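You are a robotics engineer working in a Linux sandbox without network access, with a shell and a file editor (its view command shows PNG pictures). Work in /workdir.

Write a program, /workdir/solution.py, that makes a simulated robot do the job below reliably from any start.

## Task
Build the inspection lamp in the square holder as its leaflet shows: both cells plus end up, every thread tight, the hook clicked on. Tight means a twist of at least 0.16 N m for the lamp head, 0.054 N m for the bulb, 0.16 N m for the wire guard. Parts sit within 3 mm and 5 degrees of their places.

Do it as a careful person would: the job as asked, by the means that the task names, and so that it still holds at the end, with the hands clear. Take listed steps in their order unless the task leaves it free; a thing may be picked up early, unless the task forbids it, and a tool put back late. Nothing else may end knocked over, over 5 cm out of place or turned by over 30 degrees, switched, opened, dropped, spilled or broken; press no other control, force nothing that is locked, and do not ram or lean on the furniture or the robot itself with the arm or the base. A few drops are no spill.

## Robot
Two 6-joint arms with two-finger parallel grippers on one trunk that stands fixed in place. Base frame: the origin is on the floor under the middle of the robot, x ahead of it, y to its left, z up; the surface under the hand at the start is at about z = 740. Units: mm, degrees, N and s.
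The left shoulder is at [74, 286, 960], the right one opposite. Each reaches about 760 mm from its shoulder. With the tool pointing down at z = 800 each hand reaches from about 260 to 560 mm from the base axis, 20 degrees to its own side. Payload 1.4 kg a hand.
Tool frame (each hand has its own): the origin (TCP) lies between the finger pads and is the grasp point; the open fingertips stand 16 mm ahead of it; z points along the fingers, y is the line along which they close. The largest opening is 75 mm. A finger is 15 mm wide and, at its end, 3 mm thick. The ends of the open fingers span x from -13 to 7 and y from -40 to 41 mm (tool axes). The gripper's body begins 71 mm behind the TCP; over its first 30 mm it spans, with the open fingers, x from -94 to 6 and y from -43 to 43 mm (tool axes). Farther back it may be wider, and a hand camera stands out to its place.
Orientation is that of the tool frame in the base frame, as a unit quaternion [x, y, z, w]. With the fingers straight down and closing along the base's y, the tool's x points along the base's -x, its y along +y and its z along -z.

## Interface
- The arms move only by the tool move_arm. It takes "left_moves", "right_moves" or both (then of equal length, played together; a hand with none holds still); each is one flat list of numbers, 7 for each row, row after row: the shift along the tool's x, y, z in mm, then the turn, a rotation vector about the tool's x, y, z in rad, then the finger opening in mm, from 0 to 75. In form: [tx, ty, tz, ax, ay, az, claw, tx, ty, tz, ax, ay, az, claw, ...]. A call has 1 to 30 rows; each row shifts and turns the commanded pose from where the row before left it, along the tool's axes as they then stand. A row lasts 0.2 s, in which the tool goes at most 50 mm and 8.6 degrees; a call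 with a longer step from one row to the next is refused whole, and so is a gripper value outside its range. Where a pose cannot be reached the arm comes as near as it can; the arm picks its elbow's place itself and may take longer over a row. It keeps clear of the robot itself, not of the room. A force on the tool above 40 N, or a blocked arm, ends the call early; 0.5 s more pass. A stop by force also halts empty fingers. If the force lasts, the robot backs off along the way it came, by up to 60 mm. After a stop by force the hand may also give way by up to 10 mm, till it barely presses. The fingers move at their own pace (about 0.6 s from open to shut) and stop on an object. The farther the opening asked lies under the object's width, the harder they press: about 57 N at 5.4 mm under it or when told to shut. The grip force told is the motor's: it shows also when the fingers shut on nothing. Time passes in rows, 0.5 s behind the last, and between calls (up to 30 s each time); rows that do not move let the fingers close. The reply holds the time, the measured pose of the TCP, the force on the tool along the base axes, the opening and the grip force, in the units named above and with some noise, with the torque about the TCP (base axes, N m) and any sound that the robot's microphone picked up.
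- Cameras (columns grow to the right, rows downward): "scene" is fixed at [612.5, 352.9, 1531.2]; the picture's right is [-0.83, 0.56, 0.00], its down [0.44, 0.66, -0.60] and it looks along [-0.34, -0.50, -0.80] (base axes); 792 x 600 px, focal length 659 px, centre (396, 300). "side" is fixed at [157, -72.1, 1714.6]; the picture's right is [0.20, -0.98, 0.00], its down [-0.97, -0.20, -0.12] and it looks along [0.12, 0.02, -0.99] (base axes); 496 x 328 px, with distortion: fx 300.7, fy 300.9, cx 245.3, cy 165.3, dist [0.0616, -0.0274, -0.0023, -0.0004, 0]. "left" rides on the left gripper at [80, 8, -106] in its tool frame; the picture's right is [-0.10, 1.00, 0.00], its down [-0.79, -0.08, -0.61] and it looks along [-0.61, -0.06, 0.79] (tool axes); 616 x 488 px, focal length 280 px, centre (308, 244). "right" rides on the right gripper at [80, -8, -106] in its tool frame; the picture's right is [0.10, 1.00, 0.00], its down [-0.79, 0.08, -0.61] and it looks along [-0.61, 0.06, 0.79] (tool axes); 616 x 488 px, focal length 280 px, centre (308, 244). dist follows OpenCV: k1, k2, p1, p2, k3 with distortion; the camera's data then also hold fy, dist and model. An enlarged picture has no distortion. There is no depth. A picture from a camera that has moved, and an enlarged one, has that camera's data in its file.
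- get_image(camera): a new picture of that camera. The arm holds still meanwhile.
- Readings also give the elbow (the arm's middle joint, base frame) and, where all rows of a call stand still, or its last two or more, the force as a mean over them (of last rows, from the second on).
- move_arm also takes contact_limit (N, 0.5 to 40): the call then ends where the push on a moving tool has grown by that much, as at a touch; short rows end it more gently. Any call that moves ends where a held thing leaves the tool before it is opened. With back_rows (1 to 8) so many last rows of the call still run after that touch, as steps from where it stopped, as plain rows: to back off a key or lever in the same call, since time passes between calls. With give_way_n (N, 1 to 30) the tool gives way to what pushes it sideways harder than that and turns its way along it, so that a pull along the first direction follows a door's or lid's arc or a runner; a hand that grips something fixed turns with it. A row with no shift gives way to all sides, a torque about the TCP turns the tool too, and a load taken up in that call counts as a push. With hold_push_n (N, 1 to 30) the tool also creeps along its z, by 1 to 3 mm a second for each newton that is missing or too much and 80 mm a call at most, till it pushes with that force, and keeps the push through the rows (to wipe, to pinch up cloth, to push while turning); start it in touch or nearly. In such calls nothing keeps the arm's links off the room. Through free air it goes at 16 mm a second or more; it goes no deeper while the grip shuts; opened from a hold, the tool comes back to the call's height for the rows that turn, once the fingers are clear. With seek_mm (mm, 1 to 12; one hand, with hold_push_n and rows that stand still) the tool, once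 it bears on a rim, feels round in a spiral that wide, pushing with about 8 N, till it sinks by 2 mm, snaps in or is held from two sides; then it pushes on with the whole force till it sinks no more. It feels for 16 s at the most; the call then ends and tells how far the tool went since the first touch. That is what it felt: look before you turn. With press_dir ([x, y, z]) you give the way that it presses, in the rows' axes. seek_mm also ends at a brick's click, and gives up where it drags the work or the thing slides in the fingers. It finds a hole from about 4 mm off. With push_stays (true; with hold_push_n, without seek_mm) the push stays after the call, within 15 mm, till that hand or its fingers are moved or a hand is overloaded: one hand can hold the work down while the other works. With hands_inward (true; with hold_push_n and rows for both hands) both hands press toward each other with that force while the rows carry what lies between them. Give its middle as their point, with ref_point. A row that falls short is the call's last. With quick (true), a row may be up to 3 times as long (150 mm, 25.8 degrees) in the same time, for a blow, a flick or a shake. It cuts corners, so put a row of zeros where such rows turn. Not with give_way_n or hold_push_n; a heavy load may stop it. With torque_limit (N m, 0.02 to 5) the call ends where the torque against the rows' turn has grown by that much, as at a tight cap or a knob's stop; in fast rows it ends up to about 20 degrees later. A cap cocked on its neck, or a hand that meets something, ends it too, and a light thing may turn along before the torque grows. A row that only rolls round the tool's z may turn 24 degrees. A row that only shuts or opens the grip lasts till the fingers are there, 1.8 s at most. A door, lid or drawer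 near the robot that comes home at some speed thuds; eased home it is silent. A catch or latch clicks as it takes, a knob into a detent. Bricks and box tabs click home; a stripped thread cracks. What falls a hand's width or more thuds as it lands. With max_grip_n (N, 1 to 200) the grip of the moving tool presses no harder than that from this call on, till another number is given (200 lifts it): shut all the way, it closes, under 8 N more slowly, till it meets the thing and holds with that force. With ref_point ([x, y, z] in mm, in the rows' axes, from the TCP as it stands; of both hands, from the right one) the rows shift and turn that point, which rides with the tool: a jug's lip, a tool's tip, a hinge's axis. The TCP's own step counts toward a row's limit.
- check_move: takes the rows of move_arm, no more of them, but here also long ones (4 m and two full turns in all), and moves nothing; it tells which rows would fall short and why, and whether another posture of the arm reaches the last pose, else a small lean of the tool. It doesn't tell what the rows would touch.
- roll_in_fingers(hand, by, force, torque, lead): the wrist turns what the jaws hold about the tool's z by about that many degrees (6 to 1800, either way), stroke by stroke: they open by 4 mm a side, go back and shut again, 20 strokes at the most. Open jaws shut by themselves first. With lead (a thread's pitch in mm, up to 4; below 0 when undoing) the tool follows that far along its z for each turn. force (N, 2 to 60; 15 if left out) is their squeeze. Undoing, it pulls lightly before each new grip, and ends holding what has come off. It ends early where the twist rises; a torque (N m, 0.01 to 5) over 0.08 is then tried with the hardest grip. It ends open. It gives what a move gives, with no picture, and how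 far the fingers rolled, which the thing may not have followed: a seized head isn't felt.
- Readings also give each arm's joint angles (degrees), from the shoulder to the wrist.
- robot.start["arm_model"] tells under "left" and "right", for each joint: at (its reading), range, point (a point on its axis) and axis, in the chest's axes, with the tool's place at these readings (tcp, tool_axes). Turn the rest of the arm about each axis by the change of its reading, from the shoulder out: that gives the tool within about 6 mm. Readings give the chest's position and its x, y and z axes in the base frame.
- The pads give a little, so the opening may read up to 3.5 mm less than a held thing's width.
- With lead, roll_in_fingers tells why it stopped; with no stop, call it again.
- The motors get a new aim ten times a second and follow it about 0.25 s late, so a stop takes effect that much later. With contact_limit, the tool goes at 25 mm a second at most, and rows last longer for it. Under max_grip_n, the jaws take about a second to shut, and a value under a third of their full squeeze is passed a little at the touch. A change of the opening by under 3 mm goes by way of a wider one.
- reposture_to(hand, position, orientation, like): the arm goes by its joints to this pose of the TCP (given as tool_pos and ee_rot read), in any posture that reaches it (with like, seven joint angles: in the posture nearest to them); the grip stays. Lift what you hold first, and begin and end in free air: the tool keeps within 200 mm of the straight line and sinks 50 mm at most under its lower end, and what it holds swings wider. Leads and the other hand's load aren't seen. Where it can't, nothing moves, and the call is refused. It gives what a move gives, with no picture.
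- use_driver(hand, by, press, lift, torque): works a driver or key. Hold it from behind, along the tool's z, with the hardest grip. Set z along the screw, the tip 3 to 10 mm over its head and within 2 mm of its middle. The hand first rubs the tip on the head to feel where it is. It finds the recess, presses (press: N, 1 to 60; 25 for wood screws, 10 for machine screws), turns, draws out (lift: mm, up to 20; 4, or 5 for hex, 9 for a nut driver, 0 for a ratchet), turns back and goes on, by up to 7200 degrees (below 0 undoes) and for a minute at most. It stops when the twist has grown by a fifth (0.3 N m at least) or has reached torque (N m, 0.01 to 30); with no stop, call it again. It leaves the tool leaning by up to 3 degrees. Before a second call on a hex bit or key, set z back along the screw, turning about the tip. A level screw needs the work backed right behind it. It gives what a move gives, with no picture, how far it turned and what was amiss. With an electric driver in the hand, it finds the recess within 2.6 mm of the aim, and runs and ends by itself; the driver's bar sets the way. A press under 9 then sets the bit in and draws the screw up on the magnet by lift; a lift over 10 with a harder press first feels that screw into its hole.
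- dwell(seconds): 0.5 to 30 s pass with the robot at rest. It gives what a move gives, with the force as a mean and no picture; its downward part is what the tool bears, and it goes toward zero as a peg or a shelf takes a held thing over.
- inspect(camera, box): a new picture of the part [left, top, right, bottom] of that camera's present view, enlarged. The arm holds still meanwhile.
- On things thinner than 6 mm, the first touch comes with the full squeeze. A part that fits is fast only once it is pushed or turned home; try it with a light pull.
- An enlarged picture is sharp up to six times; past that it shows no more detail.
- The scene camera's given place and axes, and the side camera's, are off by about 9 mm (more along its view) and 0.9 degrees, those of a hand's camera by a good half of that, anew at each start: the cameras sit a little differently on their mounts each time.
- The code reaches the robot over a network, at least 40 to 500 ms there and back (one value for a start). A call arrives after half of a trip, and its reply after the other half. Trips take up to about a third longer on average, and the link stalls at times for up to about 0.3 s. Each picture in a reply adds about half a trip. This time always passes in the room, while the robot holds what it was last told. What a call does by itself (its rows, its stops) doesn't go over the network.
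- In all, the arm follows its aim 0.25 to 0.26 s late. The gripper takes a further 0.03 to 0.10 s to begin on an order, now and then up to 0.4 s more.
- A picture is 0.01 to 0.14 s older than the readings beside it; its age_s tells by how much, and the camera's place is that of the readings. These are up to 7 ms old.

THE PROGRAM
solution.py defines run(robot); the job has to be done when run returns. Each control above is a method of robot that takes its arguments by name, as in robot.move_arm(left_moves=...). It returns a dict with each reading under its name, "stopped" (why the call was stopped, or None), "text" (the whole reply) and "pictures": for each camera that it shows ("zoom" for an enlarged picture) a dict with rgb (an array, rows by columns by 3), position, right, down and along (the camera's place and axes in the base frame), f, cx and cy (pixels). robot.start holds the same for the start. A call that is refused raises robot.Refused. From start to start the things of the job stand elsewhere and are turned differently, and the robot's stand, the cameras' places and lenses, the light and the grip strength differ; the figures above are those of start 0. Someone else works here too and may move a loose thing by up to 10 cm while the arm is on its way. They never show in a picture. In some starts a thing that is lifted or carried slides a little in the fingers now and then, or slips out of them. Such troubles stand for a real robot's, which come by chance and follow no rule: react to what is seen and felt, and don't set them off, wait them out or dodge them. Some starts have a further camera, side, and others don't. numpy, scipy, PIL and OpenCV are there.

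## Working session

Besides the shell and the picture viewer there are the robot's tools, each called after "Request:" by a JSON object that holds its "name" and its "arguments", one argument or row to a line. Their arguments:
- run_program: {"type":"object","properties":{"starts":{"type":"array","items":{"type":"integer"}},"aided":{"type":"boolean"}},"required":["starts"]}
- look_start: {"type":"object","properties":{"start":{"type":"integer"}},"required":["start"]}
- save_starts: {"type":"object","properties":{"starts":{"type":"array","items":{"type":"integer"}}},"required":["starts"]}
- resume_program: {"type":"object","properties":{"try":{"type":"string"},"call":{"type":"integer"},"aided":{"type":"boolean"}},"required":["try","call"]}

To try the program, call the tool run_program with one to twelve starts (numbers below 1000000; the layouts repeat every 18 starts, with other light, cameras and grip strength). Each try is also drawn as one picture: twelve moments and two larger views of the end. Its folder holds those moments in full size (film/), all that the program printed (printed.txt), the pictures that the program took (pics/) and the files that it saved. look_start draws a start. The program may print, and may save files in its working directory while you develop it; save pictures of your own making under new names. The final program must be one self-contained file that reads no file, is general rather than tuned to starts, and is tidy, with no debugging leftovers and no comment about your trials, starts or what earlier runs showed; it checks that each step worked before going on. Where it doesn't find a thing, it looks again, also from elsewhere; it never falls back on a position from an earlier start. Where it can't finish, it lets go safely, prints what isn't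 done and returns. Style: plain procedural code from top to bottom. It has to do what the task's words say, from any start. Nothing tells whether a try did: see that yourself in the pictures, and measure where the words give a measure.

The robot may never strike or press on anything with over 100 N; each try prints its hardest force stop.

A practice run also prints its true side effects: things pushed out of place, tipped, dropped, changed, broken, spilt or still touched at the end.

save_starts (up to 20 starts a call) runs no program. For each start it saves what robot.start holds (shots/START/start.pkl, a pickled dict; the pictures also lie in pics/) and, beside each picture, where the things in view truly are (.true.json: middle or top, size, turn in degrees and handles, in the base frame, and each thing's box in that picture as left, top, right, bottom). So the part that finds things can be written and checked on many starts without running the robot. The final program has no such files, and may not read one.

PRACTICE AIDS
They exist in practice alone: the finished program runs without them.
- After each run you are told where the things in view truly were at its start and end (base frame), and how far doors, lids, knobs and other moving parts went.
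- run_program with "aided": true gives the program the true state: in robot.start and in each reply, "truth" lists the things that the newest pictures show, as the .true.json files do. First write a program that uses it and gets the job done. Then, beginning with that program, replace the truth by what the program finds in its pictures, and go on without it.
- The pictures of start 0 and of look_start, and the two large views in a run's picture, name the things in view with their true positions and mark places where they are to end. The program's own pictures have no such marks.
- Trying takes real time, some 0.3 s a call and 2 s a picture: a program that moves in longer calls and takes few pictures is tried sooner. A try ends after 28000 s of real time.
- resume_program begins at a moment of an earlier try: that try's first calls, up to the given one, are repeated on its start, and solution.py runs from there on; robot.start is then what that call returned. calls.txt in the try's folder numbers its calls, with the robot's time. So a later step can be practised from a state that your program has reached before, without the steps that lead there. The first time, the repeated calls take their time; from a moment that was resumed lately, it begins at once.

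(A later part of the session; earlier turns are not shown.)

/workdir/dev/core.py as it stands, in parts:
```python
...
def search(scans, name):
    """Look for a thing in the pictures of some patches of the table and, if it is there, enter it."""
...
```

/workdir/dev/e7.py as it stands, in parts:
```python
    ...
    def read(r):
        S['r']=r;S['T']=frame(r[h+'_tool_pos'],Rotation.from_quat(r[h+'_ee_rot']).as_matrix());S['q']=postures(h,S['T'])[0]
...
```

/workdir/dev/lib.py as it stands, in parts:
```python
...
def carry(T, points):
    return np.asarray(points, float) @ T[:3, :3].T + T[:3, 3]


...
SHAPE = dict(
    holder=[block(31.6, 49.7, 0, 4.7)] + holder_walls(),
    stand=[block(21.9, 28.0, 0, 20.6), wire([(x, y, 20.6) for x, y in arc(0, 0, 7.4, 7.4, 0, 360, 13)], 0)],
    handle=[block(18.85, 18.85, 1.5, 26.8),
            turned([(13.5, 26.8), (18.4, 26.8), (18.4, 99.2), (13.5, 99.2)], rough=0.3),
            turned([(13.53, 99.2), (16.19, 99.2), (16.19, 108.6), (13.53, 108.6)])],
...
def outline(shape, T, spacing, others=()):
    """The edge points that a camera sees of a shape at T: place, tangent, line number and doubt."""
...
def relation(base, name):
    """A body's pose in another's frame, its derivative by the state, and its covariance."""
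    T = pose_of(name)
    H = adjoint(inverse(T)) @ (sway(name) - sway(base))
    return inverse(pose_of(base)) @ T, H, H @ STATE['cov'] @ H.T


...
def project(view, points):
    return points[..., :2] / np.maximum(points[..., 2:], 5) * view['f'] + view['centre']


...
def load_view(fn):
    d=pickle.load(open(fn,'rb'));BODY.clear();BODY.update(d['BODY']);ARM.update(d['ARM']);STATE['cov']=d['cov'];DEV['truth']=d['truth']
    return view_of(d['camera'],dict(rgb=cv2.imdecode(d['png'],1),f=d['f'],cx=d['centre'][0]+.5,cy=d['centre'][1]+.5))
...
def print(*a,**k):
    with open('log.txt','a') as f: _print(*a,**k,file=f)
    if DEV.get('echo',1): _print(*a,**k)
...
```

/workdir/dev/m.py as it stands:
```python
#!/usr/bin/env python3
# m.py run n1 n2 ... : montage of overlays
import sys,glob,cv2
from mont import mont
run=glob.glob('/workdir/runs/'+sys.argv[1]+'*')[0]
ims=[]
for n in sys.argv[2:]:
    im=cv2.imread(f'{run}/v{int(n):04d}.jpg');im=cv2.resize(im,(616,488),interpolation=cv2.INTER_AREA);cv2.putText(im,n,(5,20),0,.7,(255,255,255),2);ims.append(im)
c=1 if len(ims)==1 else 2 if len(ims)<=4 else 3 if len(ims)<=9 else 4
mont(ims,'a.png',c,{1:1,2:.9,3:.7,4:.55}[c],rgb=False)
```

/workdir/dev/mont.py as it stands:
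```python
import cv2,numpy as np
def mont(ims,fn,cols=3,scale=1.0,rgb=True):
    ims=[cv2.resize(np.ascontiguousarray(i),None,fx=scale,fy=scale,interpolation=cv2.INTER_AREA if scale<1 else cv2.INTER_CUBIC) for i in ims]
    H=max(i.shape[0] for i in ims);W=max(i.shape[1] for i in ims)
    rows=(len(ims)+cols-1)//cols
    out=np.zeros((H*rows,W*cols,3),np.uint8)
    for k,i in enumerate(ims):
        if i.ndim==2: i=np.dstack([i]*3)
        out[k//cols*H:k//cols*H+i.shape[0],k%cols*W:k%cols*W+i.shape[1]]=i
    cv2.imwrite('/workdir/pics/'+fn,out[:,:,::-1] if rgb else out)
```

View /workdir/pics/a.png

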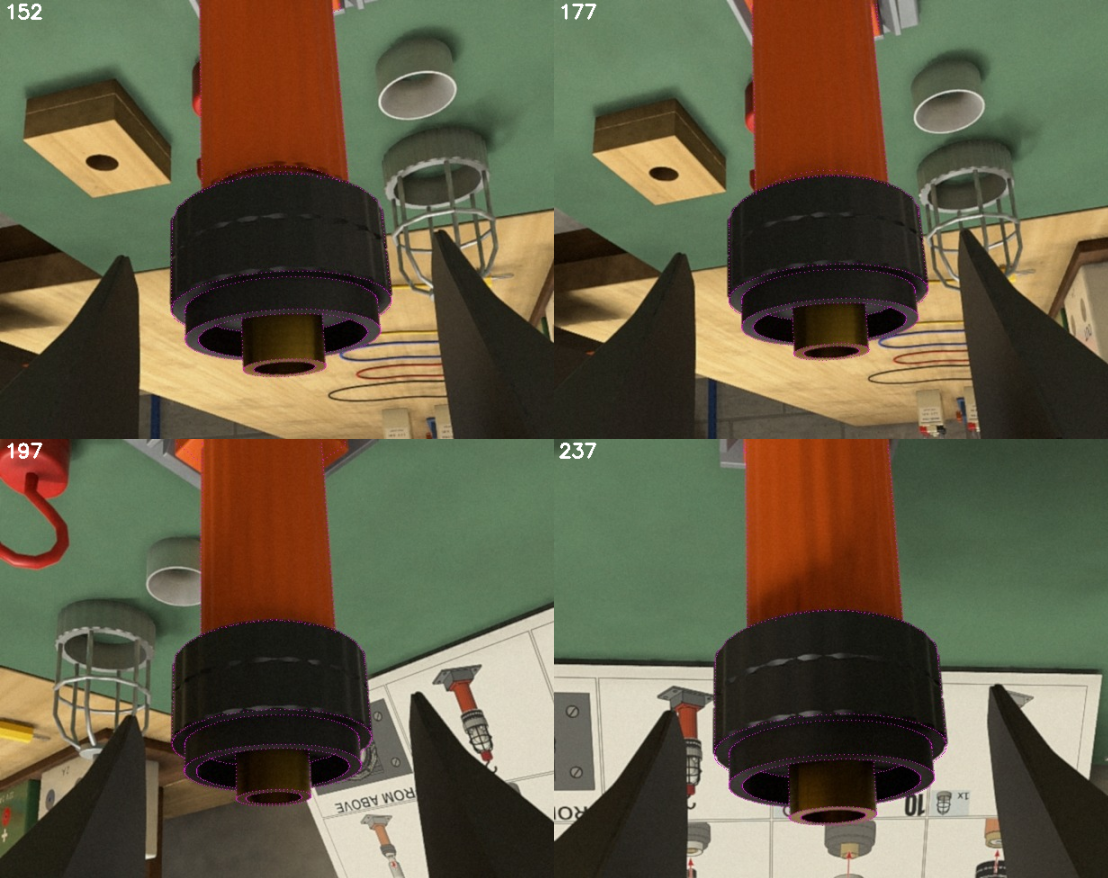

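```bash
cd /workdir/runs; awk '/PART handle/{f=1} /PART cell 1/{f=0} f' 022_start36/log.txt | grep -E "joint|jiggle|TROUBLE|>>|PLAN handle|see right handle 0.[0-4]|see left handle 0.[0-4]" | cut -c1-165 | awk 'NR<=26 || NR>78'
```

```text
[66] >> move_aside ['bulb'] t 58.8
[66] >> pick_up ['bulb'] t 58.8
[75] >> set_down ['right', 'bulb'] t 77.7
[79] jiggle r 0 bulb at [-51.44 279.88   0.37] tilt [-0.7 -0.6] sd [2 [0.0, 0.4, 0.7]
[82] PLAN handle [424. 111. 741.] -> [371. -56. 745.] right tilt 25 pick 68 put 28 swing 28..28 cpu 29
[82] >> move_aside ['globe'] t 95.0
[82] >> pick_up ['globe'] t 95.0
[91] >> set_down ['right', 'globe'] t 115.2
[95] jiggle r 0 globe at [93.79 68.21  0.64] tilt [-0.1 -0.4] sd [1.87 [0.2, -0.2, 1.9]
[98] PLAN handle [425. 113. 740.] -> [372. -54. 745.] right tilt 25 pick 68 put 28 swing 28..28 cpu 36
[98] >> pick_up ['handle'] t 134.4
[109] >> bring ['handle'] t 158.3
[111] joint right handle [0.57 0.78] at [-4.75 -0.24 49.06] tilt [0.8 0.6] sd [0.19 0.15 0.26] | handle[360.0, -61.0] z788.0 t1 y-26.0
[113] joint right handle [0.58 0.73] at [-2.2  -2.13 35.92] tilt [0.4 0.4] sd [0.17 0.12 0.23] | handle[362.0, -62.0] z775.0 t1 y-27.0
[113] >> work_in ['handle'] t 166.2
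[116] joint right handle [0.58 0.72] at [-1.46 -0.53 31.46] tilt [0.3 0.1] sd [0.16 0.11 0.21] | handle[362.0, -61.0] z771.0 t1 y-27.0
[118] joint right handle [0.58 0.75] at [-0.56  0.26 31.77] tilt [ 0.1 -0.1] sd [0.15 0.11 0.19] | handle[363.0, -60.0] z771.0 t0 y-27.0
[119] jiggle r 0.3 handle at [ 1.44  1.51 28.42] tilt [-0.  -0.2] sd [1.04 [-0.3, 0.9, 3.1]
[120] joint right handle [0.57 0.75] at [ 1.62  1.08 28.62] tilt [-0.1 -0.2] sd [0.17 0.13 0.21] | handle[365.0, -60.0] z768.0 t0 y-27.0
[123] joint right handle [0.58 0.74] at [-0.27 -0.74 32.65] tilt [0.1 0.1] sd [0.16 0.11 0.21] | handle[363.0, -61.0] z772.0 t1 y-27.0
[124] jiggle r 0.5 handle at [ 1.49  2.13 29.14] tilt [-0.4 -0.4] sd [1.31 [-1.0, -1.0, 1.9]
[125] joint right handle [0.56 0.75] at [ 1.14  2.34 29.28] tilt [-0.3 -0.3] sd [0.17 0.13 0.21] | handle[364.0, -59.0] z769.0 t0 y-27.0
[128] joint right handle [0.57 0.74] at [-1.36 -0.23 32.03] tilt [0.2 0.1] sd [0.16 0.12 0.22] | handle[363.0, -61.0] z771.0 t1 y-28.0
[130] joint right handle [0.57 0.76] at [ 0.87 -0.04 32.92] tilt [-0.3  0.1] sd [0.15 0.11 0.18] | handle[364.0, -61.0] z772.0 t0 y-28.0
[131] jiggle r 0.7 handle at [ 2.56  2.72 28.99] tilt [-0.4 -0.6] sd [1.37 [-1.5, -0.5, 1.6]
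[132] joint right handle [0.58 0.77] at [ 2.07  3.48 29.18] tilt [-0.3 -0.7] sd [0.17 0.12 0.2 ] | handle[365.0, -58.0] z769.0 t0 y-27.0
[231] >> bring ['handle'] t 422.1
[233] joint left handle [0.77 0.76] at [-4.9   3.48 44.63] tilt [ 0.5 -0.8] sd [0.18 0.17 0.27] | handle[360.0, -57.0] z784.0 t1 y0.0
[235] joint left handle [0.76 0.77] at [-2.43  3.4  34.35] tilt [ 0.5 -0.7] sd [0.15 0.15 0.24] | handle[362.0, -57.0] z773.0 t1 y0.0
[235] >> work_in ['handle'] t 430.4
[238] joint left handle [0.76 0.76] at [-1.4   1.98 30.42] tilt [ 0.3 -0.3] sd [0.15 0.14 0.23] | handle[363.0, -58.0] z770.0 t0 y0.0
[240] joint left handle [0.78 0.8 ] at [ 0.19 -0.41 32.44] tilt [ 0.2 -0. ] sd [0.14 0.13 0.21] | handle[365.0, -60.0] z772.0 t0 y0.0
[241] jiggle r 0.3 handle at [-0.21  0.54 24.49] tilt [-0.  -0.1] sd [1.32 [-0.3, 1.2, -0.1]
[242] jiggle r 0.3 handle at [-0.19 -0.91 18.37] tilt [-0.1  0.2] sd [1.53 [-0.8, 0.6, -0.6]
[243] jiggle r 0.3 handle at [ 1.08 -2.07  5.94] tilt [-0.4  0.3] sd [1.73 [0.7, -0.7, 1.2]
[244] joint left handle [0.73 0.76] at [ 1.46 -1.24  5.34] tilt [-0.4  0.3] sd [0.18 0.18 0.2 ] | handle[365.0, -60.0] z745.0 t0 y2.0
[246] >> check_seat ['left', 'handle'] t 458.5
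[247] joint left handle [0.8  0.81] at [ 0.4  -0.21  5.14] tilt [ 0.1 -0. ] sd [0.14 0.15 0.16] | handle[365.0, -60.0] z745.0 t0 y1.0
```

```bash
cd /workdir/dev; grep -E "handle" ../runs/022_start36/log.txt | cut -c1-150 | head -24; python3 m.py 022_start36 100 108 113 211
```

```text
[11] FOUND handle camera scene [411. 105. 740.] | handle[419.0, 104.0] z740.0 t0 y10.0
[12]    see scene handle 0.64 moved [ 0.3  0.2  0.5 -0.   0.1 -0. ]
[23]    see left handle 0.60 moved [  3.1 -14.4  -2.7  -1.4   1.    1.7]
[31]    see left handle 0.73 moved [-2.1 -1.2  2.8 -0.2 -0.  -0.2]
[40]    see right handle 0.64 moved [-10.2  -2.4 -21.9  -0.2   2.5   0.2]
[50]    see right handle 0.60 moved [ 0.3 -0.7  0.6  0.   0.  -0.3]
[59]    see right handle 0.57 moved [ 0.1  0.2 -0.2  0.   0.   0. ]
[66] PART handle t 58.8
[77]    see right handle 0.65 moved [-0.5 -6.2 -3.5 -0.3  1.4 -4.7]
[82] PLAN handle [424. 111. 741.] -> [371. -56. 745.] right tilt 25 pick 68 put 28 swing 28..28 cpu 29
[98] PLAN handle [425. 113. 740.] -> [372. -54. 745.] right tilt 25 pick 68 put 28 swing 28..28 cpu 36
[98] >> pick_up ['handle'] t 134.4
[100]    see right handle 0.59 moved [ 0.6 -3.2  2.7 -0.3 -0.6 -0.3]
[102]    see right handle 0.61 moved [ 1.1 -0.4  0.8 -0.1 -0.2 -0.1]
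[104]    see right handle 0.58 moved [ 0.8 -1.8  0.4  0.  -0.1 -0.2]
[106]    see right handle 0.59 moved [ 0.3 -0.5 -0.3 -0.  -0.  -0. ]
[109]    see right handle 0.60 moved [ 1.   2.  -0.1  0.2 -0.5 -0.9]
[109] >> bring ['handle'] t 158.3
[111]    see right handle 0.57 moved [ 0.3  0.2 -0.1  0.1 -0.   0.4]
[111] joint right handle [0.57 0.78] at [-4.75 -0.24 49.06] tilt [0.8 0.6] sd [0.19 0.15 0.26] | handle[360.0, -61.0] z788.0 t1 y-26.0
[113]    see right handle 0.58 moved [-0.  -0.  -0.  -0.   0.   0.2]
[113] joint right handle [0.58 0.73] at [-2.2  -2.13 35.92] tilt [0.4 0.4] sd [0.17 0.12 0.23] | handle[362.0, -62.0] z775.0 t1 y-27.0
[113] >> work_in ['handle'] t 166.2
[116]    see right handle 0.58 moved [ 0.  0.  0.  0. -0.  0.][ WARN:0@0.016] global loadsave.cpp:275 findDecoder imread_('/workdir/runs/022_start36/v0108.jpg'): can't open/read file: check file path/integrity
Traceback (most recent call last):
  File "/workdir/dev/m.py", line 8, in <module>
    im=cv2.imread(f'{run}/v{int(n):04d}.jpg');im=cv2.resize(im,(616,488),interpolation=cv2.INTER_AREA);cv2.putText(im,n,(5,20),0,.7,(255,255,255),2);ims.append(im)
                                                 ~~~~~~~~~~^^^^^^^^^^^^^^^^^^^^^^^^^^^^^^^^^^^^^^^^^^^
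cv2.error: OpenCV(4.12.0) /io/opencv/modules/imgproc/src/resize.cpp:4208: error: (-215:Assertion failed) !ssize.empty() in function 'resize'
```

View /workdir/pics/a.png

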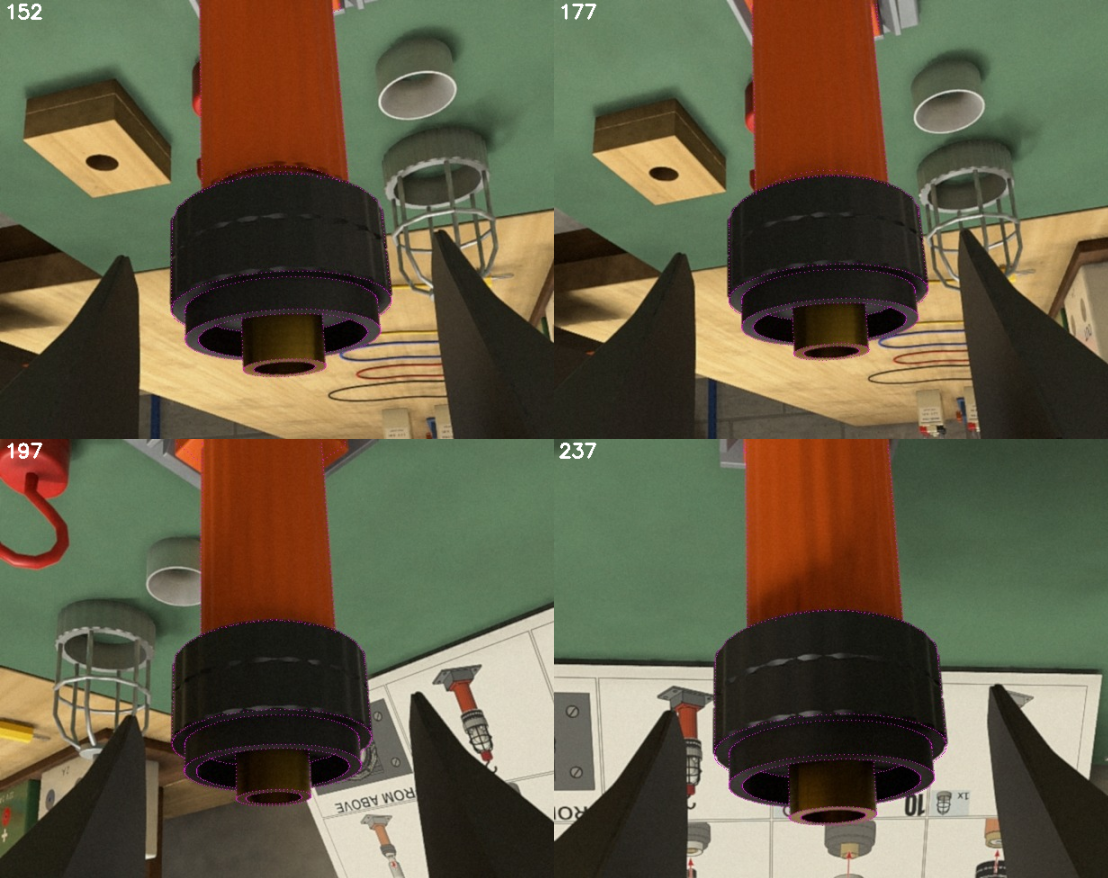

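```bash
cd /workdir/dev; python3 m.py 022_start36 12 100 113 211; grep -E "^\[(20[3-9]|21[0-9])\]" ../runs/022_start36/log.txt | cut -c1-150 | head -30
```

```text
[203]    see right handle 0.57 moved [-0.2 -0.2 -0.  -0.1  0.1  0.4]
[203]    see right holder 0.76 moved [ 0.3 -0.5 -0.1 -0.  -0.  -0.1]
[203] joint right handle [0.57 0.76] at [ 1.42  0.68 29.1 ] tilt [-0.2 -0.1] sd [0.18 0.13 0.2 ] | handle[365.0, -60.0] z769.0 t0 y-30.0
[203] TROUBLE the handle does not go in | handle[365.0, -60.0] z769.0 t0 y-30.0
[203] >> empty_hand ['right'] t 366.5
[204] gripped 36.3 23.0
[205] >> set_down ['right', 'handle'] t 369.8
[207]    see right handle 0.56 moved [ 0.6  0.1 -0.2 -0.1 -0.1  0.1]
[207]    see right guard 0.68 moved [ 1.7  2.   3.7  0.1 -0.3  0.2]
[207]    see right bulb 0.99 moved [ 2.1  3.   0.1  0.1 -0.  -0.1]
[209] jiggle r 0 handle at [ 35.09 179.87   1.17] tilt [-0.1 -0.3] sd [1 [-2.9, -3.2, 0.6]
[211] TROUBLE the handle does not stand where it was put | handle[397.0, 119.0] z740.0 t0 y-7.0
[211] >> empty_hand ['right'] t 386.8
[213] >> find_again ['handle'] t 390.8
[213] >> park ['right'] t 390.8
[214] viewpoint scene None True t 397.1 cpu 59
[215]    see scene holder 0.82 moved [-0. -0.  0.  0.  0.  0.]
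[215]    see scene head 0.77 moved [-0. -0. -0. -0.  0.  0.]
[215]    see scene stand 0.98 moved [ 0.  0.  0.  0.  0. -0.]
[215]    see scene guard 0.77 moved [-0. -0.  0.  0. -0. -0.]
[215]    see scene cell 1 0.74 moved [-0. -0.  0. -0.  0.  0.]
[215]    see scene cell 2 0.70 moved [-0. -0. -0.  0.  0. -0.]
[215]    see scene hook 0.91 moved [-0.  -0.  -0.  -0.  -0.  -0.1]
[215]    see scene globe 0.38 moved [0. 0. 0. 0. 0. 0.]
[215]    see scene bulb 0.84 moved [-0. -0. -0. -0. -0.  0.]
[215]    see scene reflector 0.54 moved [ 0.  0.  0. -0.  0.  0.][ WARN:0@0.018] global loadsave.cpp:275 findDecoder imread_('/workdir/runs/022_start36/v0211.jpg'): can't open/read file: check file path/integrity
Traceback (most recent call last):
  File "/workdir/dev/m.py", line 8, in <module>
    im=cv2.imread(f'{run}/v{int(n):04d}.jpg');im=cv2.resize(im,(616,488),interpolation=cv2.INTER_AREA);cv2.putText(im,n,(5,20),0,.7,(255,255,255),2);ims.append(im)
                                                 ~~~~~~~~~~^^^^^^^^^^^^^^^^^^^^^^^^^^^^^^^^^^^^^^^^^^^
cv2.error: OpenCV(4.12.0) /io/opencv/modules/imgproc/src/resize.cpp:4208: error: (-215:Assertion failed) !ssize.empty() in function 'resize'
```

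View /workdir/pics/a.png

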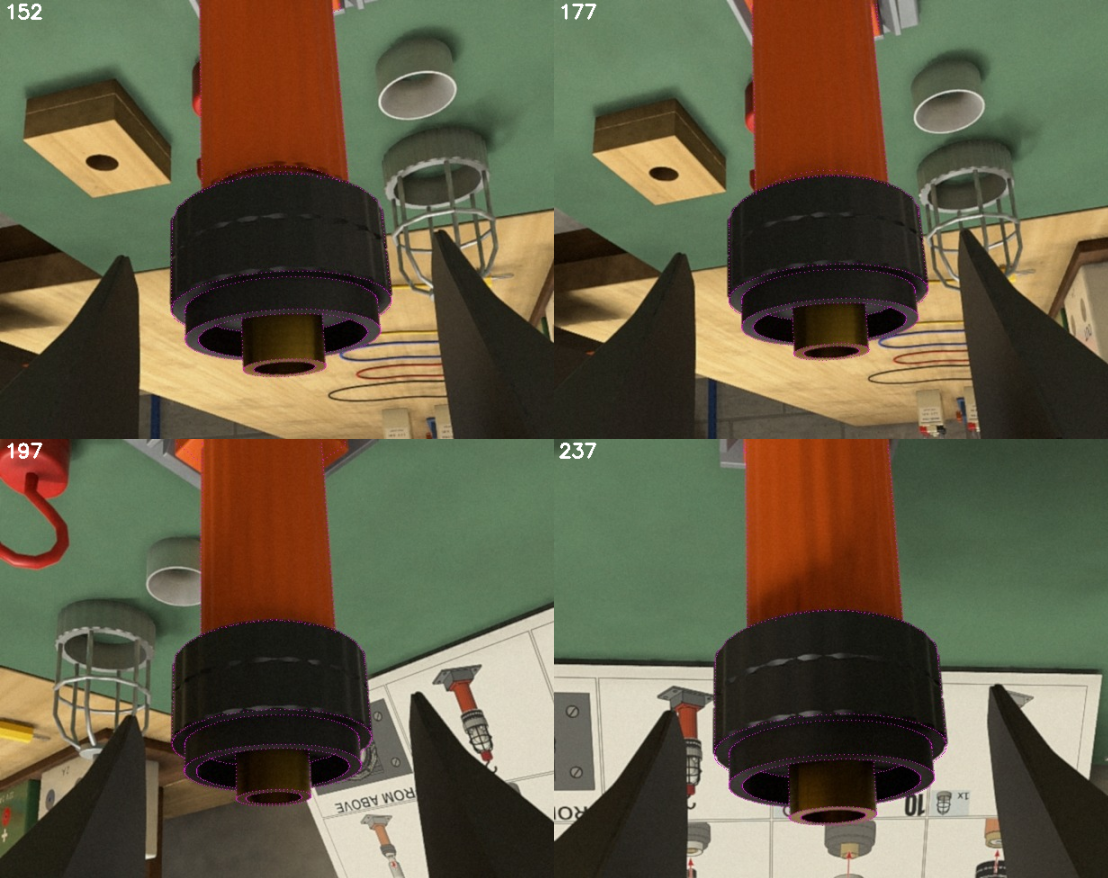

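```bash
cd /workdir/dev; sed -i "s#    im=cv2.imread(f'{run}/v{int(n):04d}.jpg');#    im=cv2.imread(f'{run}/v{int(n):04d}.jpg')\n    if im is None: continue\n    #" m.py; python3 m.py 022_start36 12 31 100 113 && echo ok
```

```text
ok
```

View /workdir/pics/a.png

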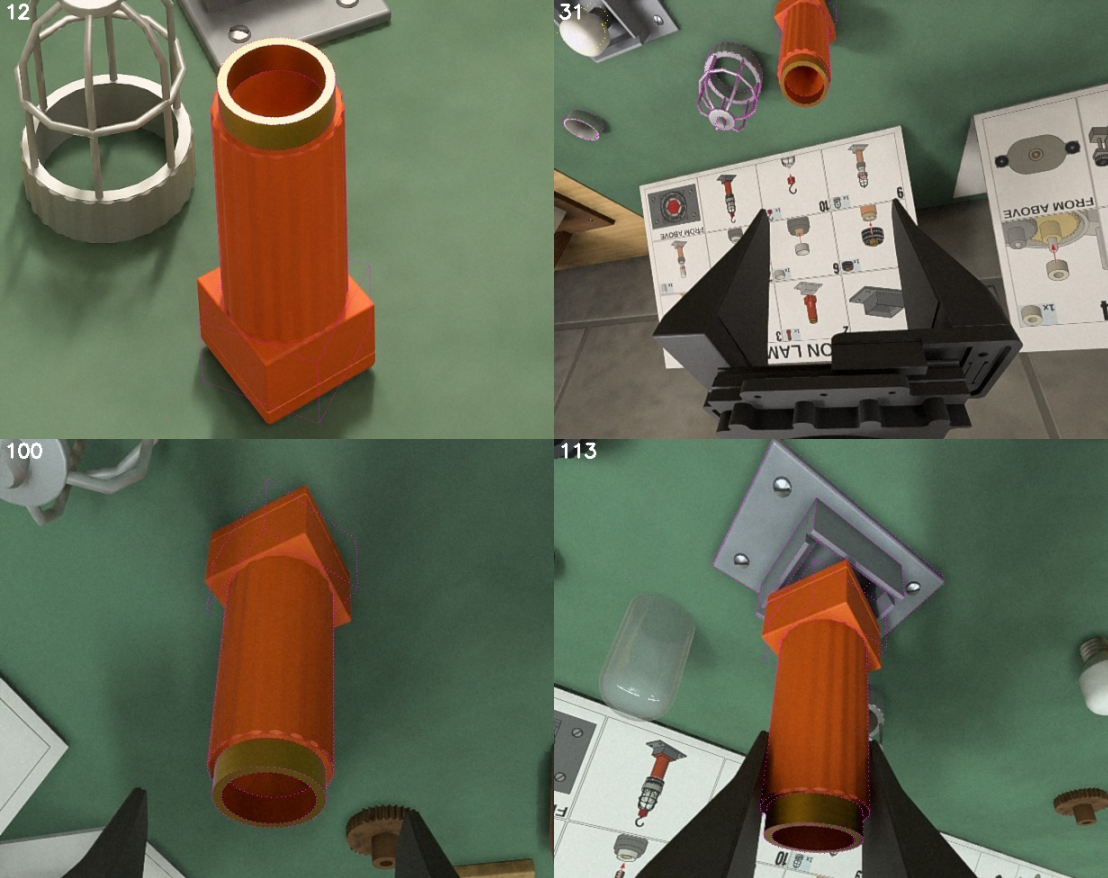

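```bash
cd /workdir/runs; awk '/PART globe/{f=1} /PART guard/{f=0} f' 022_start52/log.txt | grep -E "joint|jiggle|TROUBLE|>>|PLAN|gripped" | sed -E 's/ sd \[[^]]*\]?//; s/joint (left|right) globe/J/; s/ +/ /g' | cut -c1-130 | awk 'NR<=45 || NR>92'
```

```text
[342] PLAN globe [ 406. -132. 738.] -> [462. 30. 865.] left tilt 25 pick -51 put -33 swing -33..-33 cpu 67
[342] >> pick_up ['globe'] t 687.3
[349] gripped 37.1 11.2
[351] >> bring ['globe'] t 706.9
[353] J [0.66 0.77] at [ -3.04 -0.69 100.54] tilt [ 0.6 -0.5] | globe[463.0, 40.0] z945.0 t1 y-179.0
[355] J [0.65 0.79] at [-1.08 0.32 82.75] tilt [ 0.3 -0.2] | globe[465.0, 41.0] z927.0 t1 y-179.0
[355] >> work_in ['globe'] t 716.4
[358] J [0.67 0.74] at [ 1.01 0.6 42.76] tilt [0.1 0.1] | globe[466.0, 40.0] z886.0 t1 y-179.0
[360] J [0.67 0.72] at [-0.67 -0.13 41.36] tilt [0. 0.1] | globe[465.0, 40.0] z885.0 t2 y-179.0
[361] jiggle r 0.3 globe at [ 2.71 1.61 38.67] tilt [-0.9 -0.1]
[362] J [0.71 0.72] at [ 2.75 1.39 39.13] tilt [-0.1 -0.2] | globe[468.0, 40.0] z883.0 t3 y-179.0
[365] J [0.7 0.74] at [ 0.05 1.05 40.75] tilt [ 0.3 -0.1] | globe[465.0, 41.0] z884.0 t2 y-179.0
[367] J [0.68 0.74] at [ 1.04 -0.21 41.32] tilt [ 0.1 -0. ] | globe[465.0, 40.0] z885.0 t2 y-179.0
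[369] J [0.66 0.73] at [-0.82 -0.15 42.24] tilt [-0.1 0. ] | globe[464.0, 41.0] z886.0 t2 y-179.0
[370] jiggle r 0.5 globe at [ 4.39 0.12 39.08] tilt [-1. 0.1]
[371] J [0.7 0.72] at [ 3.88 0.25 39.18] tilt [-0.9 -0.1] | globe[468.0, 39.0] z882.0 t3 y-179.0
[374] J [0.7 0.75] at [ 1.32 -0.39 40.73] tilt [0.3 0.1] | globe[466.0, 39.0] z884.0 t2 y-179.0
[376] J [0.68 0.72] at [ 0.25 1.03 42.62] tilt [ 0.2 -0.2] | globe[466.0, 41.0] z886.0 t2 y-179.0
[378] J [0.69 0.74] at [-0.12 -0.02 40.89] tilt [-0.2 0.1] | globe[465.0, 40.0] z884.0 t2 y-179.0
[379] jiggle r 0.7 globe at [ 1.7 -0.21 39.32] tilt [-0.9 -0.1]
[380] J [0.7 0.74] at [ 1.71 -0.08 39.39] tilt [-0.7 -0.2] | globe[466.0, 39.0] z883.0 t3 y-179.0
[383] J [0.69 0.74] at [-0.36 -1.19 42.66] tilt [ 0.2 -0.1] | globe[464.0, 39.0] z886.0 t2 y-179.0
[385] J [0.68 0.74] at [-1.72 -0.68 40.23] tilt [0.4 0.1] | globe[463.0, 40.0] z884.0 t2 y-179.0
[387] J [0.66 0.75] at [ 0.12 1.15 41.72] tilt [-0.1 -0.1] | globe[466.0, 41.0] z885.0 t2 y-179.0
[389] J [0.68 0.74] at [-0.18 -0.11 40.69] tilt [0.1 0.1] | globe[465.0, 40.0] z884.0 t2 y-179.0
[390] jiggle r 0.9000000000000001 globe at [ 3.45 -1.7 39.43] tilt [-0.8 0.1]
[391] J [0.66 0.74] at [ 3.37 -0.97 39.42] tilt [-0.9 0.1] | globe[467.0, 38.0] z882.0 t3 y-179.0
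[394] J [0.65 0.74] at [-0.18 -1.05 44.07] tilt [-0.1 -0. ] | globe[464.0, 39.0] z888.0 t2 y-179.0
[396] J [0.64 0.75] at [-0.24 1.4 39.65] tilt [ 0.3 -0.1] | globe[466.0, 41.0] z883.0 t2 y-179.0
[398] J [0.65 0.72] at [ 0.88 -0.18 41.71] tilt [0. 0.2] | globe[466.0, 40.0] z885.0 t2 y-179.0
[399] jiggle r 1.1 globe at [ 2.68 -0.44 38.95] tilt [-1.1 0.1]
[400] J [0.68 0.74] at [ 2.17 0.35 39.49] tilt [-0.5 -0. ] | globe[467.0, 39.0] z883.0 t3 y-179.0
[403] J [0.67 0.75] at [ 0.74 -1.2 42.04] tilt [-0. -0.1] | globe[465.0, 39.0] z885.0 t3 y-179.0
[405] J [0.66 0.73] at [ 0.03 -0.47 43.66] tilt [-0.1 0. ] | globe[465.0, 40.0] z887.0 t3 y-179.0
[406] jiggle r 1.2 globe at [ 2.77 -0.61 39.12] tilt [-1.1 0.1]
[407] J [0.71 0.75] at [ 3.32 0.11 39.58] tilt [-1.7 0.4] | globe[467.0, 39.0] z882.0 t4 y-179.0
[410] J [0.69 0.74] at [ 0.07 0.31 40.75] tilt [ 0.2 -0. ] | globe[465.0, 40.0] z884.0 t2 y-179.0
[411] jiggle r 1.2 globe at [ 2.69 0.06 39.41] tilt [-0.9 0.1]
[412] J [0.69 0.72] at [ 2.59 0.24 39.37] tilt [-0.9 -0.1] | globe[467.0, 39.0] z883.0 t3 y-179.0
[415] J [0.69 0.74] at [-0.33 -0.99 40.63] tilt [0.2 0.1] | globe[465.0, 39.0] z884.0 t2 y-179.0
[417] J [0.68 0.74] at [-0.45 -0.32 40.53] tilt [0.3 0.1] | globe[465.0, 40.0] z884.0 t2 y-179.0
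[418] jiggle r 1.2 globe at [ 1.66 0.58 38.98] tilt [-0.8 -0.1]
[419] J [0.68 0.74] at [ 1.71 0.84 39.2 ] tilt [-0.7 -0.1] | globe[467.0, 40.0] z883.0 t3 y-179.0
[422] J [0.68 0.74] at [ 0.51 -0.63 43.34] tilt [-0.2 -0. ] | globe[465.0, 39.0] z887.0 t2 y-179.0
[423] jiggle r 1.2 globe at [ 1.77 -0.93 39.13] tilt [-0.8 0. ]
[561] jiggle r 1.1 globe at [-0.21 0.09 23.27] tilt [-0. 0.2]
[562] jiggle r 0.3 globe at [ 0.5 0.12 23.17] tilt [-0. -0.1]
[563] J [0.79 0.67] at [ 0.57 1.01 22.69] tilt [-0.3 -1. ] | globe[466.0, 41.0] z867.0 t1 y-177.0
[565] >> check_seat ['right', 'globe'] t 1140.3
[566] J [0.78 0.67] at [ 0.56 0.88 22.19] tilt [0.3 0.8] | globe[466.0, 41.0] z867.0 t0 y-177.0
```

```bash
cd /workdir/runs; cat > ../dev/st.py <<'EOF'
import sys,re,glob
for d in sorted(glob.glob('/workdir/runs/%s*'%sys.argv[1])):
    L=open(d+'/log.txt').read().split('\n');out=[];cur=None
    for l in L:
        m=re.search(r'PART (.*) t ([\d.]+)',l)
        if m: cur=dict(n=m.group(1),t=float(m.group(2)),j=0,s='',p='',g=0,z='');out.append(cur);mode=''
        if cur is None: continue
        if '>> ' in l: mode=l.split('>> ')[1].split()[0]
        if 'PLAN '+cur['n'] in l: cur['p']=''.join(re.findall(r'\] (l|r)\w+ tilt (-?\d+)',l)[0]) if 'tilt' in l else 'None'
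        if mode=='work_in' and ' joint ' in l and prev_j: cur['j']+=1
        if ' jiggle ' in l: prev_j=True
        elif ' joint ' in l or '>> ' in l: prev_j=False
        if mode=='screw':
            if 'torque grew' in l: cur['s']+='!'
            if ' joint ' in l: cur['s']+='.'
        if ' joint ' in l: cur['z']='%.1f'%float(re.search(r'at \[([^]]*)\]',l).group(1).split()[2])
        if 'TROUBLE' in l: cur['s']+='T'
    print(d.split('/')[-1],' | '.join('%s %s a%d %s %s'%(c['n'].replace('cell ','c')[:4],c['p'],c['j'],c['z'],re.sub(r'\.{4,}',lambda m:'(%d)'%len(m.group()),c['s'].replace('!.','!'))[:16]) for c in out))
EOF
python3 ../dev/st.py 022
```

```text
022_start36 hand r25 a14 29.1 TT | hand l25 a1 5.1  | c1 r10 a1 78.7  | c2 r25 a1 57.5  | head r25 a1 99.5 (9)!! | refl r30 a1 21.3  | bulb r25 a1 22.6 (9)!! | glob r25 a0  T | glob l20 a1 22.4  | guar l35 a1 22.1 (9)!! | hook r30 a1 79.5 
022_start37 hand r25 a1 5.2  | c1 l25 a1 77.4  | c2 l25 a1 57.1  | head l35 a1 103.5 (9)!!!!!!!!!!!!! | head l40 a0 102.8 !!!!!!!!!!!!!!!! | head l30 a1 101.5 !!!!! | refl r10 a1 21.3  | bulb r45 a1 22.6 (9)!! | glob r25 a11 22.4  | guar r35 a1 22.0 (9)!! | hook r40 a1 79.5 
022_start38 hand r30 a1 5.2  | c1 r25 a1 79.7  | c2 r30 a1 57.5  | head r25 a1 99.8 (9)!! | refl l25 a1 21.2  | bulb l25 a1 22.4 (9)!! | glob l25 a1 22.9  | guar r35 a1 22.1 (9)!! | hook r25 a1 79.6 
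022_start46 hand r25 a1 5.0  | c1 l25 a1 80.7  | c2 l25 a1 57.0  | head l25 a1 99.7 (9)!! | refl l25 a1 21.1  | bulb l25 a1 22.4 (9)!! | glob l50 a1 21.5  | guar r35 a1 22.0 (9)!! | hook l30 a1 79.7 
022_start52 hand r30 a1 5.1  | c1 r25 a1 79.4  | c2 r40 a1 57.8  | head l25 a1 99.5 (9)!! | refl l25 a1 21.4  | bulb l25 a1 22.4 (9)!! | glob l25 a14 39.2 T | glob r25 a5 22.2  | guar r35 a1 22.1 (9)!! | hook r25 a1 79.1 
022_start53 hand r25 a0  T | hand r20 a1 5.1  | c1 l25 a1 77.0  | c2 l25 a1 57.6  | head l30 a2 100.2 (9)!! | refl r15 a1 21.4  | bulb l40 a1 22.6 (9)!! | glob r45 a1 21.8  | guar r40 a1 22.2 (9)!! | hook r25 a1 79.6 
```

```bash
cd /workdir/dev; python3 - <<'EOF'
import cv2,numpy as np
a=[cv2.imread('/workdir/runs/022_start52/v%04d.jpg'%n) for n in (369,371)]
a=[cv2.resize(x[60:440,130:490],None,fx=2,fy=2,interpolation=cv2.INTER_CUBIC) for x in a]
cv2.imwrite('/workdir/pics/a.png',np.hstack(a))
EOF
awk '/PART globe/{f=1} /PART guard/{f=0} f' ../runs/022_start37/log.txt | grep -E "joint|jiggle|TROUBLE|>>|PLAN|gripped" | sed -E 's/ sd \[[^]]*\]?//; s/joint (left|right) globe/J/; s/ +/ /g' | cut -c1-130 | grep -B1 -A1 jiggle | grep -v "^--" | cut -c1-100
```

```text
[687] J [0.66 0.75] at [ 0.22 0.03 41.09] tilt [0.1 0.1] | globe[466.0, -60.0] z885.0 t1 y147.0
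[688] jiggle r 0.3 globe at [ 0.78 -0.38 33.01] tilt [-0. 0.]
[689] jiggle r 0.3 globe at [ 2.64 1.72 28.51] tilt [-0.5 -0.7]
[690] J [0.65 0.72] at [ 0.88 -0.2 28.81] tilt [-1.3 -1.1] | globe[468.0, -60.0] z873.0 t2 y147.0
[693] J [0.66 0.73] at [ 0.86 -0.16 32.5 ] tilt [0.2 0.2] | globe[466.0, -60.0] z876.0 t2 y147.0
[694] jiggle r 0.5 globe at [ 2.53 2.31 28.61] tilt [-0.7 -0.6]
[695] J [0.66 0.73] at [ 0.71 0.19 28.53] tilt [-1.6 -1.5] | globe[468.0, -60.0] z872.0 t3 y147.0
[698] J [0.65 0.73] at [ 0.4 0.22 31.38] tilt [0.1 0. ] | globe[465.0, -59.0] z875.0 t2 y147.0
[699] jiggle r 0.7 globe at [ 1.06 1.68 28.28] tilt [-0.4 -0.6]
[700] J [0.7 0.74] at [ 0.56 0. 28.58] tilt [-0.8 -0.7] | globe[467.0, -59.0] z872.0 t3 y147.0
[703] J [0.64 0.73] at [ 0.28 -0.29 32.2 ] tilt [0.1 0.1] | globe[465.0, -60.0] z876.0 t3 y147.0
[704] jiggle r 0.9000000000000001 globe at [ 1.87 1.64 28.4 ] tilt [-0.4 -0.7]
[705] J [0.68 0.73] at [ 0.51 0.54 28.19] tilt [-1. -1.9] | globe[467.0, -59.0] z872.0 t3 y147.0
[708] J [0.65 0.73] at [-0.09 -0.3 32. ] tilt [ 0. -0.2] | globe[465.0, -59.0] z876.0 t2 y147.0
[709] jiggle r 1.1 globe at [ 0.36 1.03 28.66] tilt [-0. -0.5]
[710] J [0.67 0.73] at [ 0.23 -0.18 28.58] tilt [-0.3 -0.2] | globe[466.0, -59.0] z872.0 t3 y147.0
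[713] J [0.65 0.73] at [-0.11 -0.7 31.85] tilt [0. 0.2] | globe[465.0, -60.0] z875.0 t3 y147.0
[714] jiggle r 1.2 globe at [ 0.87 0.68 28.58] tilt [-0.2 -0.3]
[715] J [0.69 0.72] at [ 0.61 0.16 28.47] tilt [-0.3 -0.8] | globe[466.0, -60.0] z872.0 t3 y147.0
[720] J [0.64 0.74] at [-0.41 -0.1 33.74] tilt [-0. -0.1] | globe[465.0, -59.0] z877.0 t3 y147.0
[721] jiggle r 1.2 globe at [ 0.44 0.75 28.61] tilt [-0.3 -0.4]
[722] J [0.67 0.73] at [ 0.66 0.39 28.43] tilt [-0.6 -1.1] | globe[466.0, -59.0] z872.0 t3 y147.0
[725] J [0.62 0.74] at [-0.49 0.09 34.12] tilt [ 0. -0.3] | globe[465.0, -59.0] z878.0 t3 y147.0
[726] jiggle r 1.2 globe at [ 0.64 1.41 28.49] tilt [-0.3 -0.3]
[727] J [0.67 0.73] at [ 0.48 -0.13 28.61] tilt [-0.5 -0.2] | globe[467.0, -59.0] z872.0 t3 y147.0
[730] J [0.62 0.74] at [-0.37 -0.48 32.55] tilt [ 0.1 -0.1] | globe[465.0, -59.0] z876.0 t3 y147.0
[731] jiggle r 1.2 globe at [ 0.3 0.5 28.44] tilt [-0.2 -0.4]
[732] J [0.69 0.73] at [ 0.2 0.34 28.28] tilt [-0.3 -1.5] | globe[466.0, -59.0] z872.0 t3 y147.0
[735] J [0.66 0.74] at [ 0.07 -0.38 32.28] tilt [0. 0.] | globe[465.0, -60.0] z876.0 t2 y147.0
[736] jiggle r 1.2 globe at [ 1.19 1.43 28.74] tilt [-0.4 -0.3]
[737] J [0.67 0.75] at [ 0.83 0.47 28.8 ] tilt [-0.8 -0.6] | globe[467.0, -59.0] z873.0 t2 y147.0
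[740] J [0.66 0.73] at [-0.2 0.17 31.8 ] tilt [ 0.1 -0. ] | globe[465.0, -59.0] z876.0 t2 y147.0
[741] jiggle r 1.2 globe at [ 0.35 -0.33 25.64] tilt [-0.1 -0.1]
[742] jiggle r 0.3 globe at [ 0.41 -0.42 22.75] tilt [-0. -0.1]
[743] J [0.78 0.73] at [ 0.57 1.49 23.05] tilt [-0.3 -2.4] | globe[465.0, -60.0] z867.0 t2 y147.0
```

View /workdir/pics/a.png

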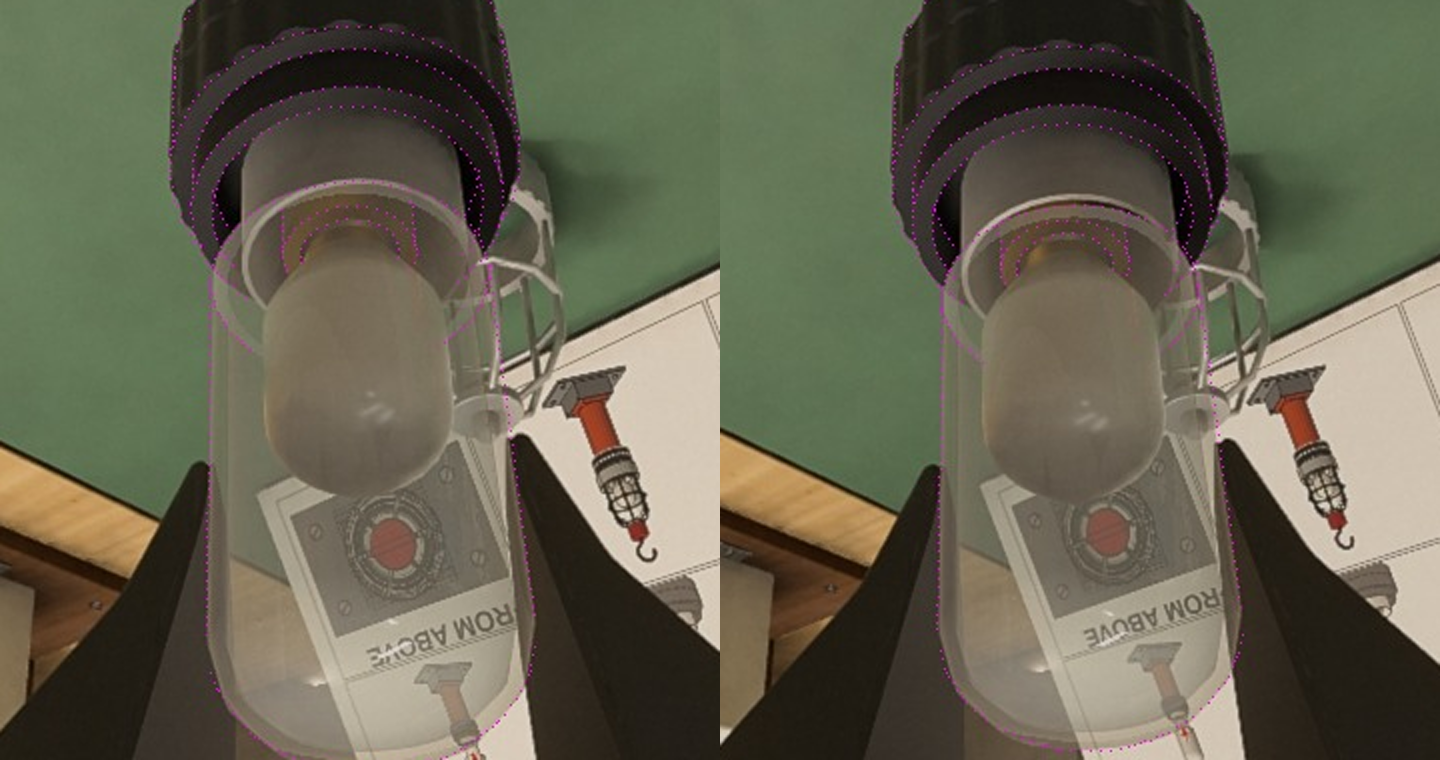

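```bash
cd /workdir/dev; export OMP_NUM_THREADS=1 OPENBLAS_NUM_THREADS=1; cat > t28.py <<'EOF'
from lib import *
ims=[]
for fn in ('022_start52/s0369','022_start37/s0708'):
    v=load_view(f'/workdir/runs/{fn}.pkl');T=relation(v['camera'],'globe')[0]
    uv=project(v,carry(T,outline(SHAPE['globe'],T,2)[:,:3]));lo=np.maximum(uv.min(0)-25,0).astype(int);hi=(uv.max(0)+25).astype(int)
    im=v['rgb'][lo[1]:hi[1],lo[0]:hi[0]];im=cv2.resize(im,None,fx=900/im.shape[0],fy=900/im.shape[0],interpolation=cv2.INTER_CUBIC).astype(np.float32)
    im=np.clip(im+1.8*(im-cv2.GaussianBlur(im,(0,0),10)),0,255).astype(np.uint8)
    for u,w in ((uv-lo+.5)*900/(min(hi[1],v['size'][1])-lo[1]))[::3]: cv2.circle(im,(int(u),int(w)),1,(255,0,255),-1)
    ims.append(im[:900])
cv2.imwrite('/workdir/pics/a.png',np.hstack(ims)[:,:,::-1])
EOF
python3 t28.py
```

```text
(no output)
```

View /workdir/pics/a.png

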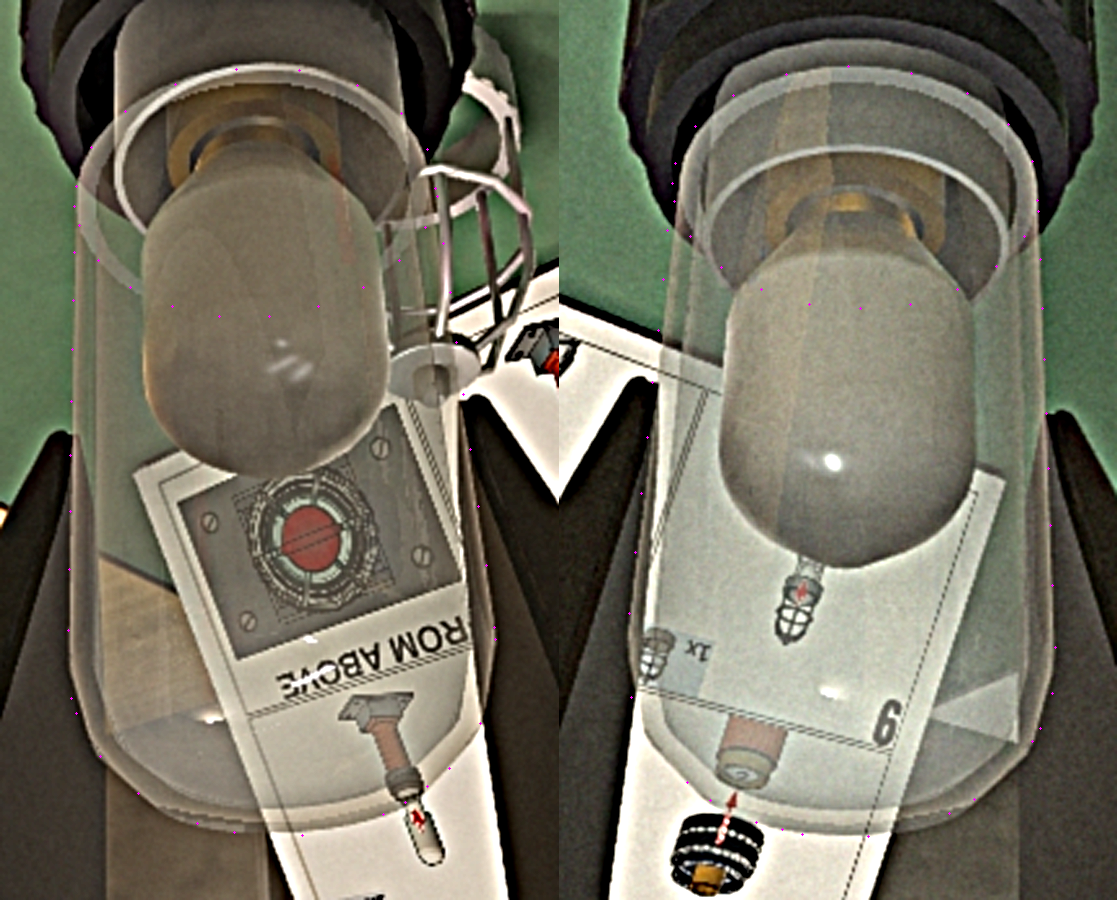

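```bash
cd /workdir/dev; cat t24.py; echo; echo ------; cat t25.py
```

```text
from t18 import *
def hook(r,h,rr,zc): return [turned([(0,0),(r-.8,0),(r,.8),(r,h-.8),(r-.8,h),(0,h)]),wire([(0,0,17.4),(0,0,24.6)]+[(x,0,z) for x,z in arc(0,zc,rr,rr,-50,190)],2.06)]
S=samples('hook',4)
for p in [(11.81,17.36,11.96,40.8),(11.81,16.4,11.96,39.8),(11.7,17.36,11.96,40.8)]:
    SHAPE['hook']=hook(*p);W(f'{p} {bias("hook",S)}\n')

------
from lib import *
import re
W=sys.stdout.write
for run in ('017_start1','017_start5','017_start7'):
    L=open(f'/workdir/runs/{run}/log.txt').read().split('\n');out=[];stop=''
    for l in L:
        if 'STROKE' in l: stop+='S' if 'STOP' in l else '-'
        m=re.match(r'\[(\d+)\]    after',l)
        if m:
            d=pickle.load(open(f'/workdir/runs/{run}/s{int(m[1]):04d}.pkl','rb'));A=d['ARM'][d['camera']]
            e=(A['read']-A['aim'])[:3,3];out.append('%s(%.1f,%.1f)'%(stop,np.hypot(*e[:2]),e[2]));stop=''
    W(run+' '+' '.join(out)+'\n')
```

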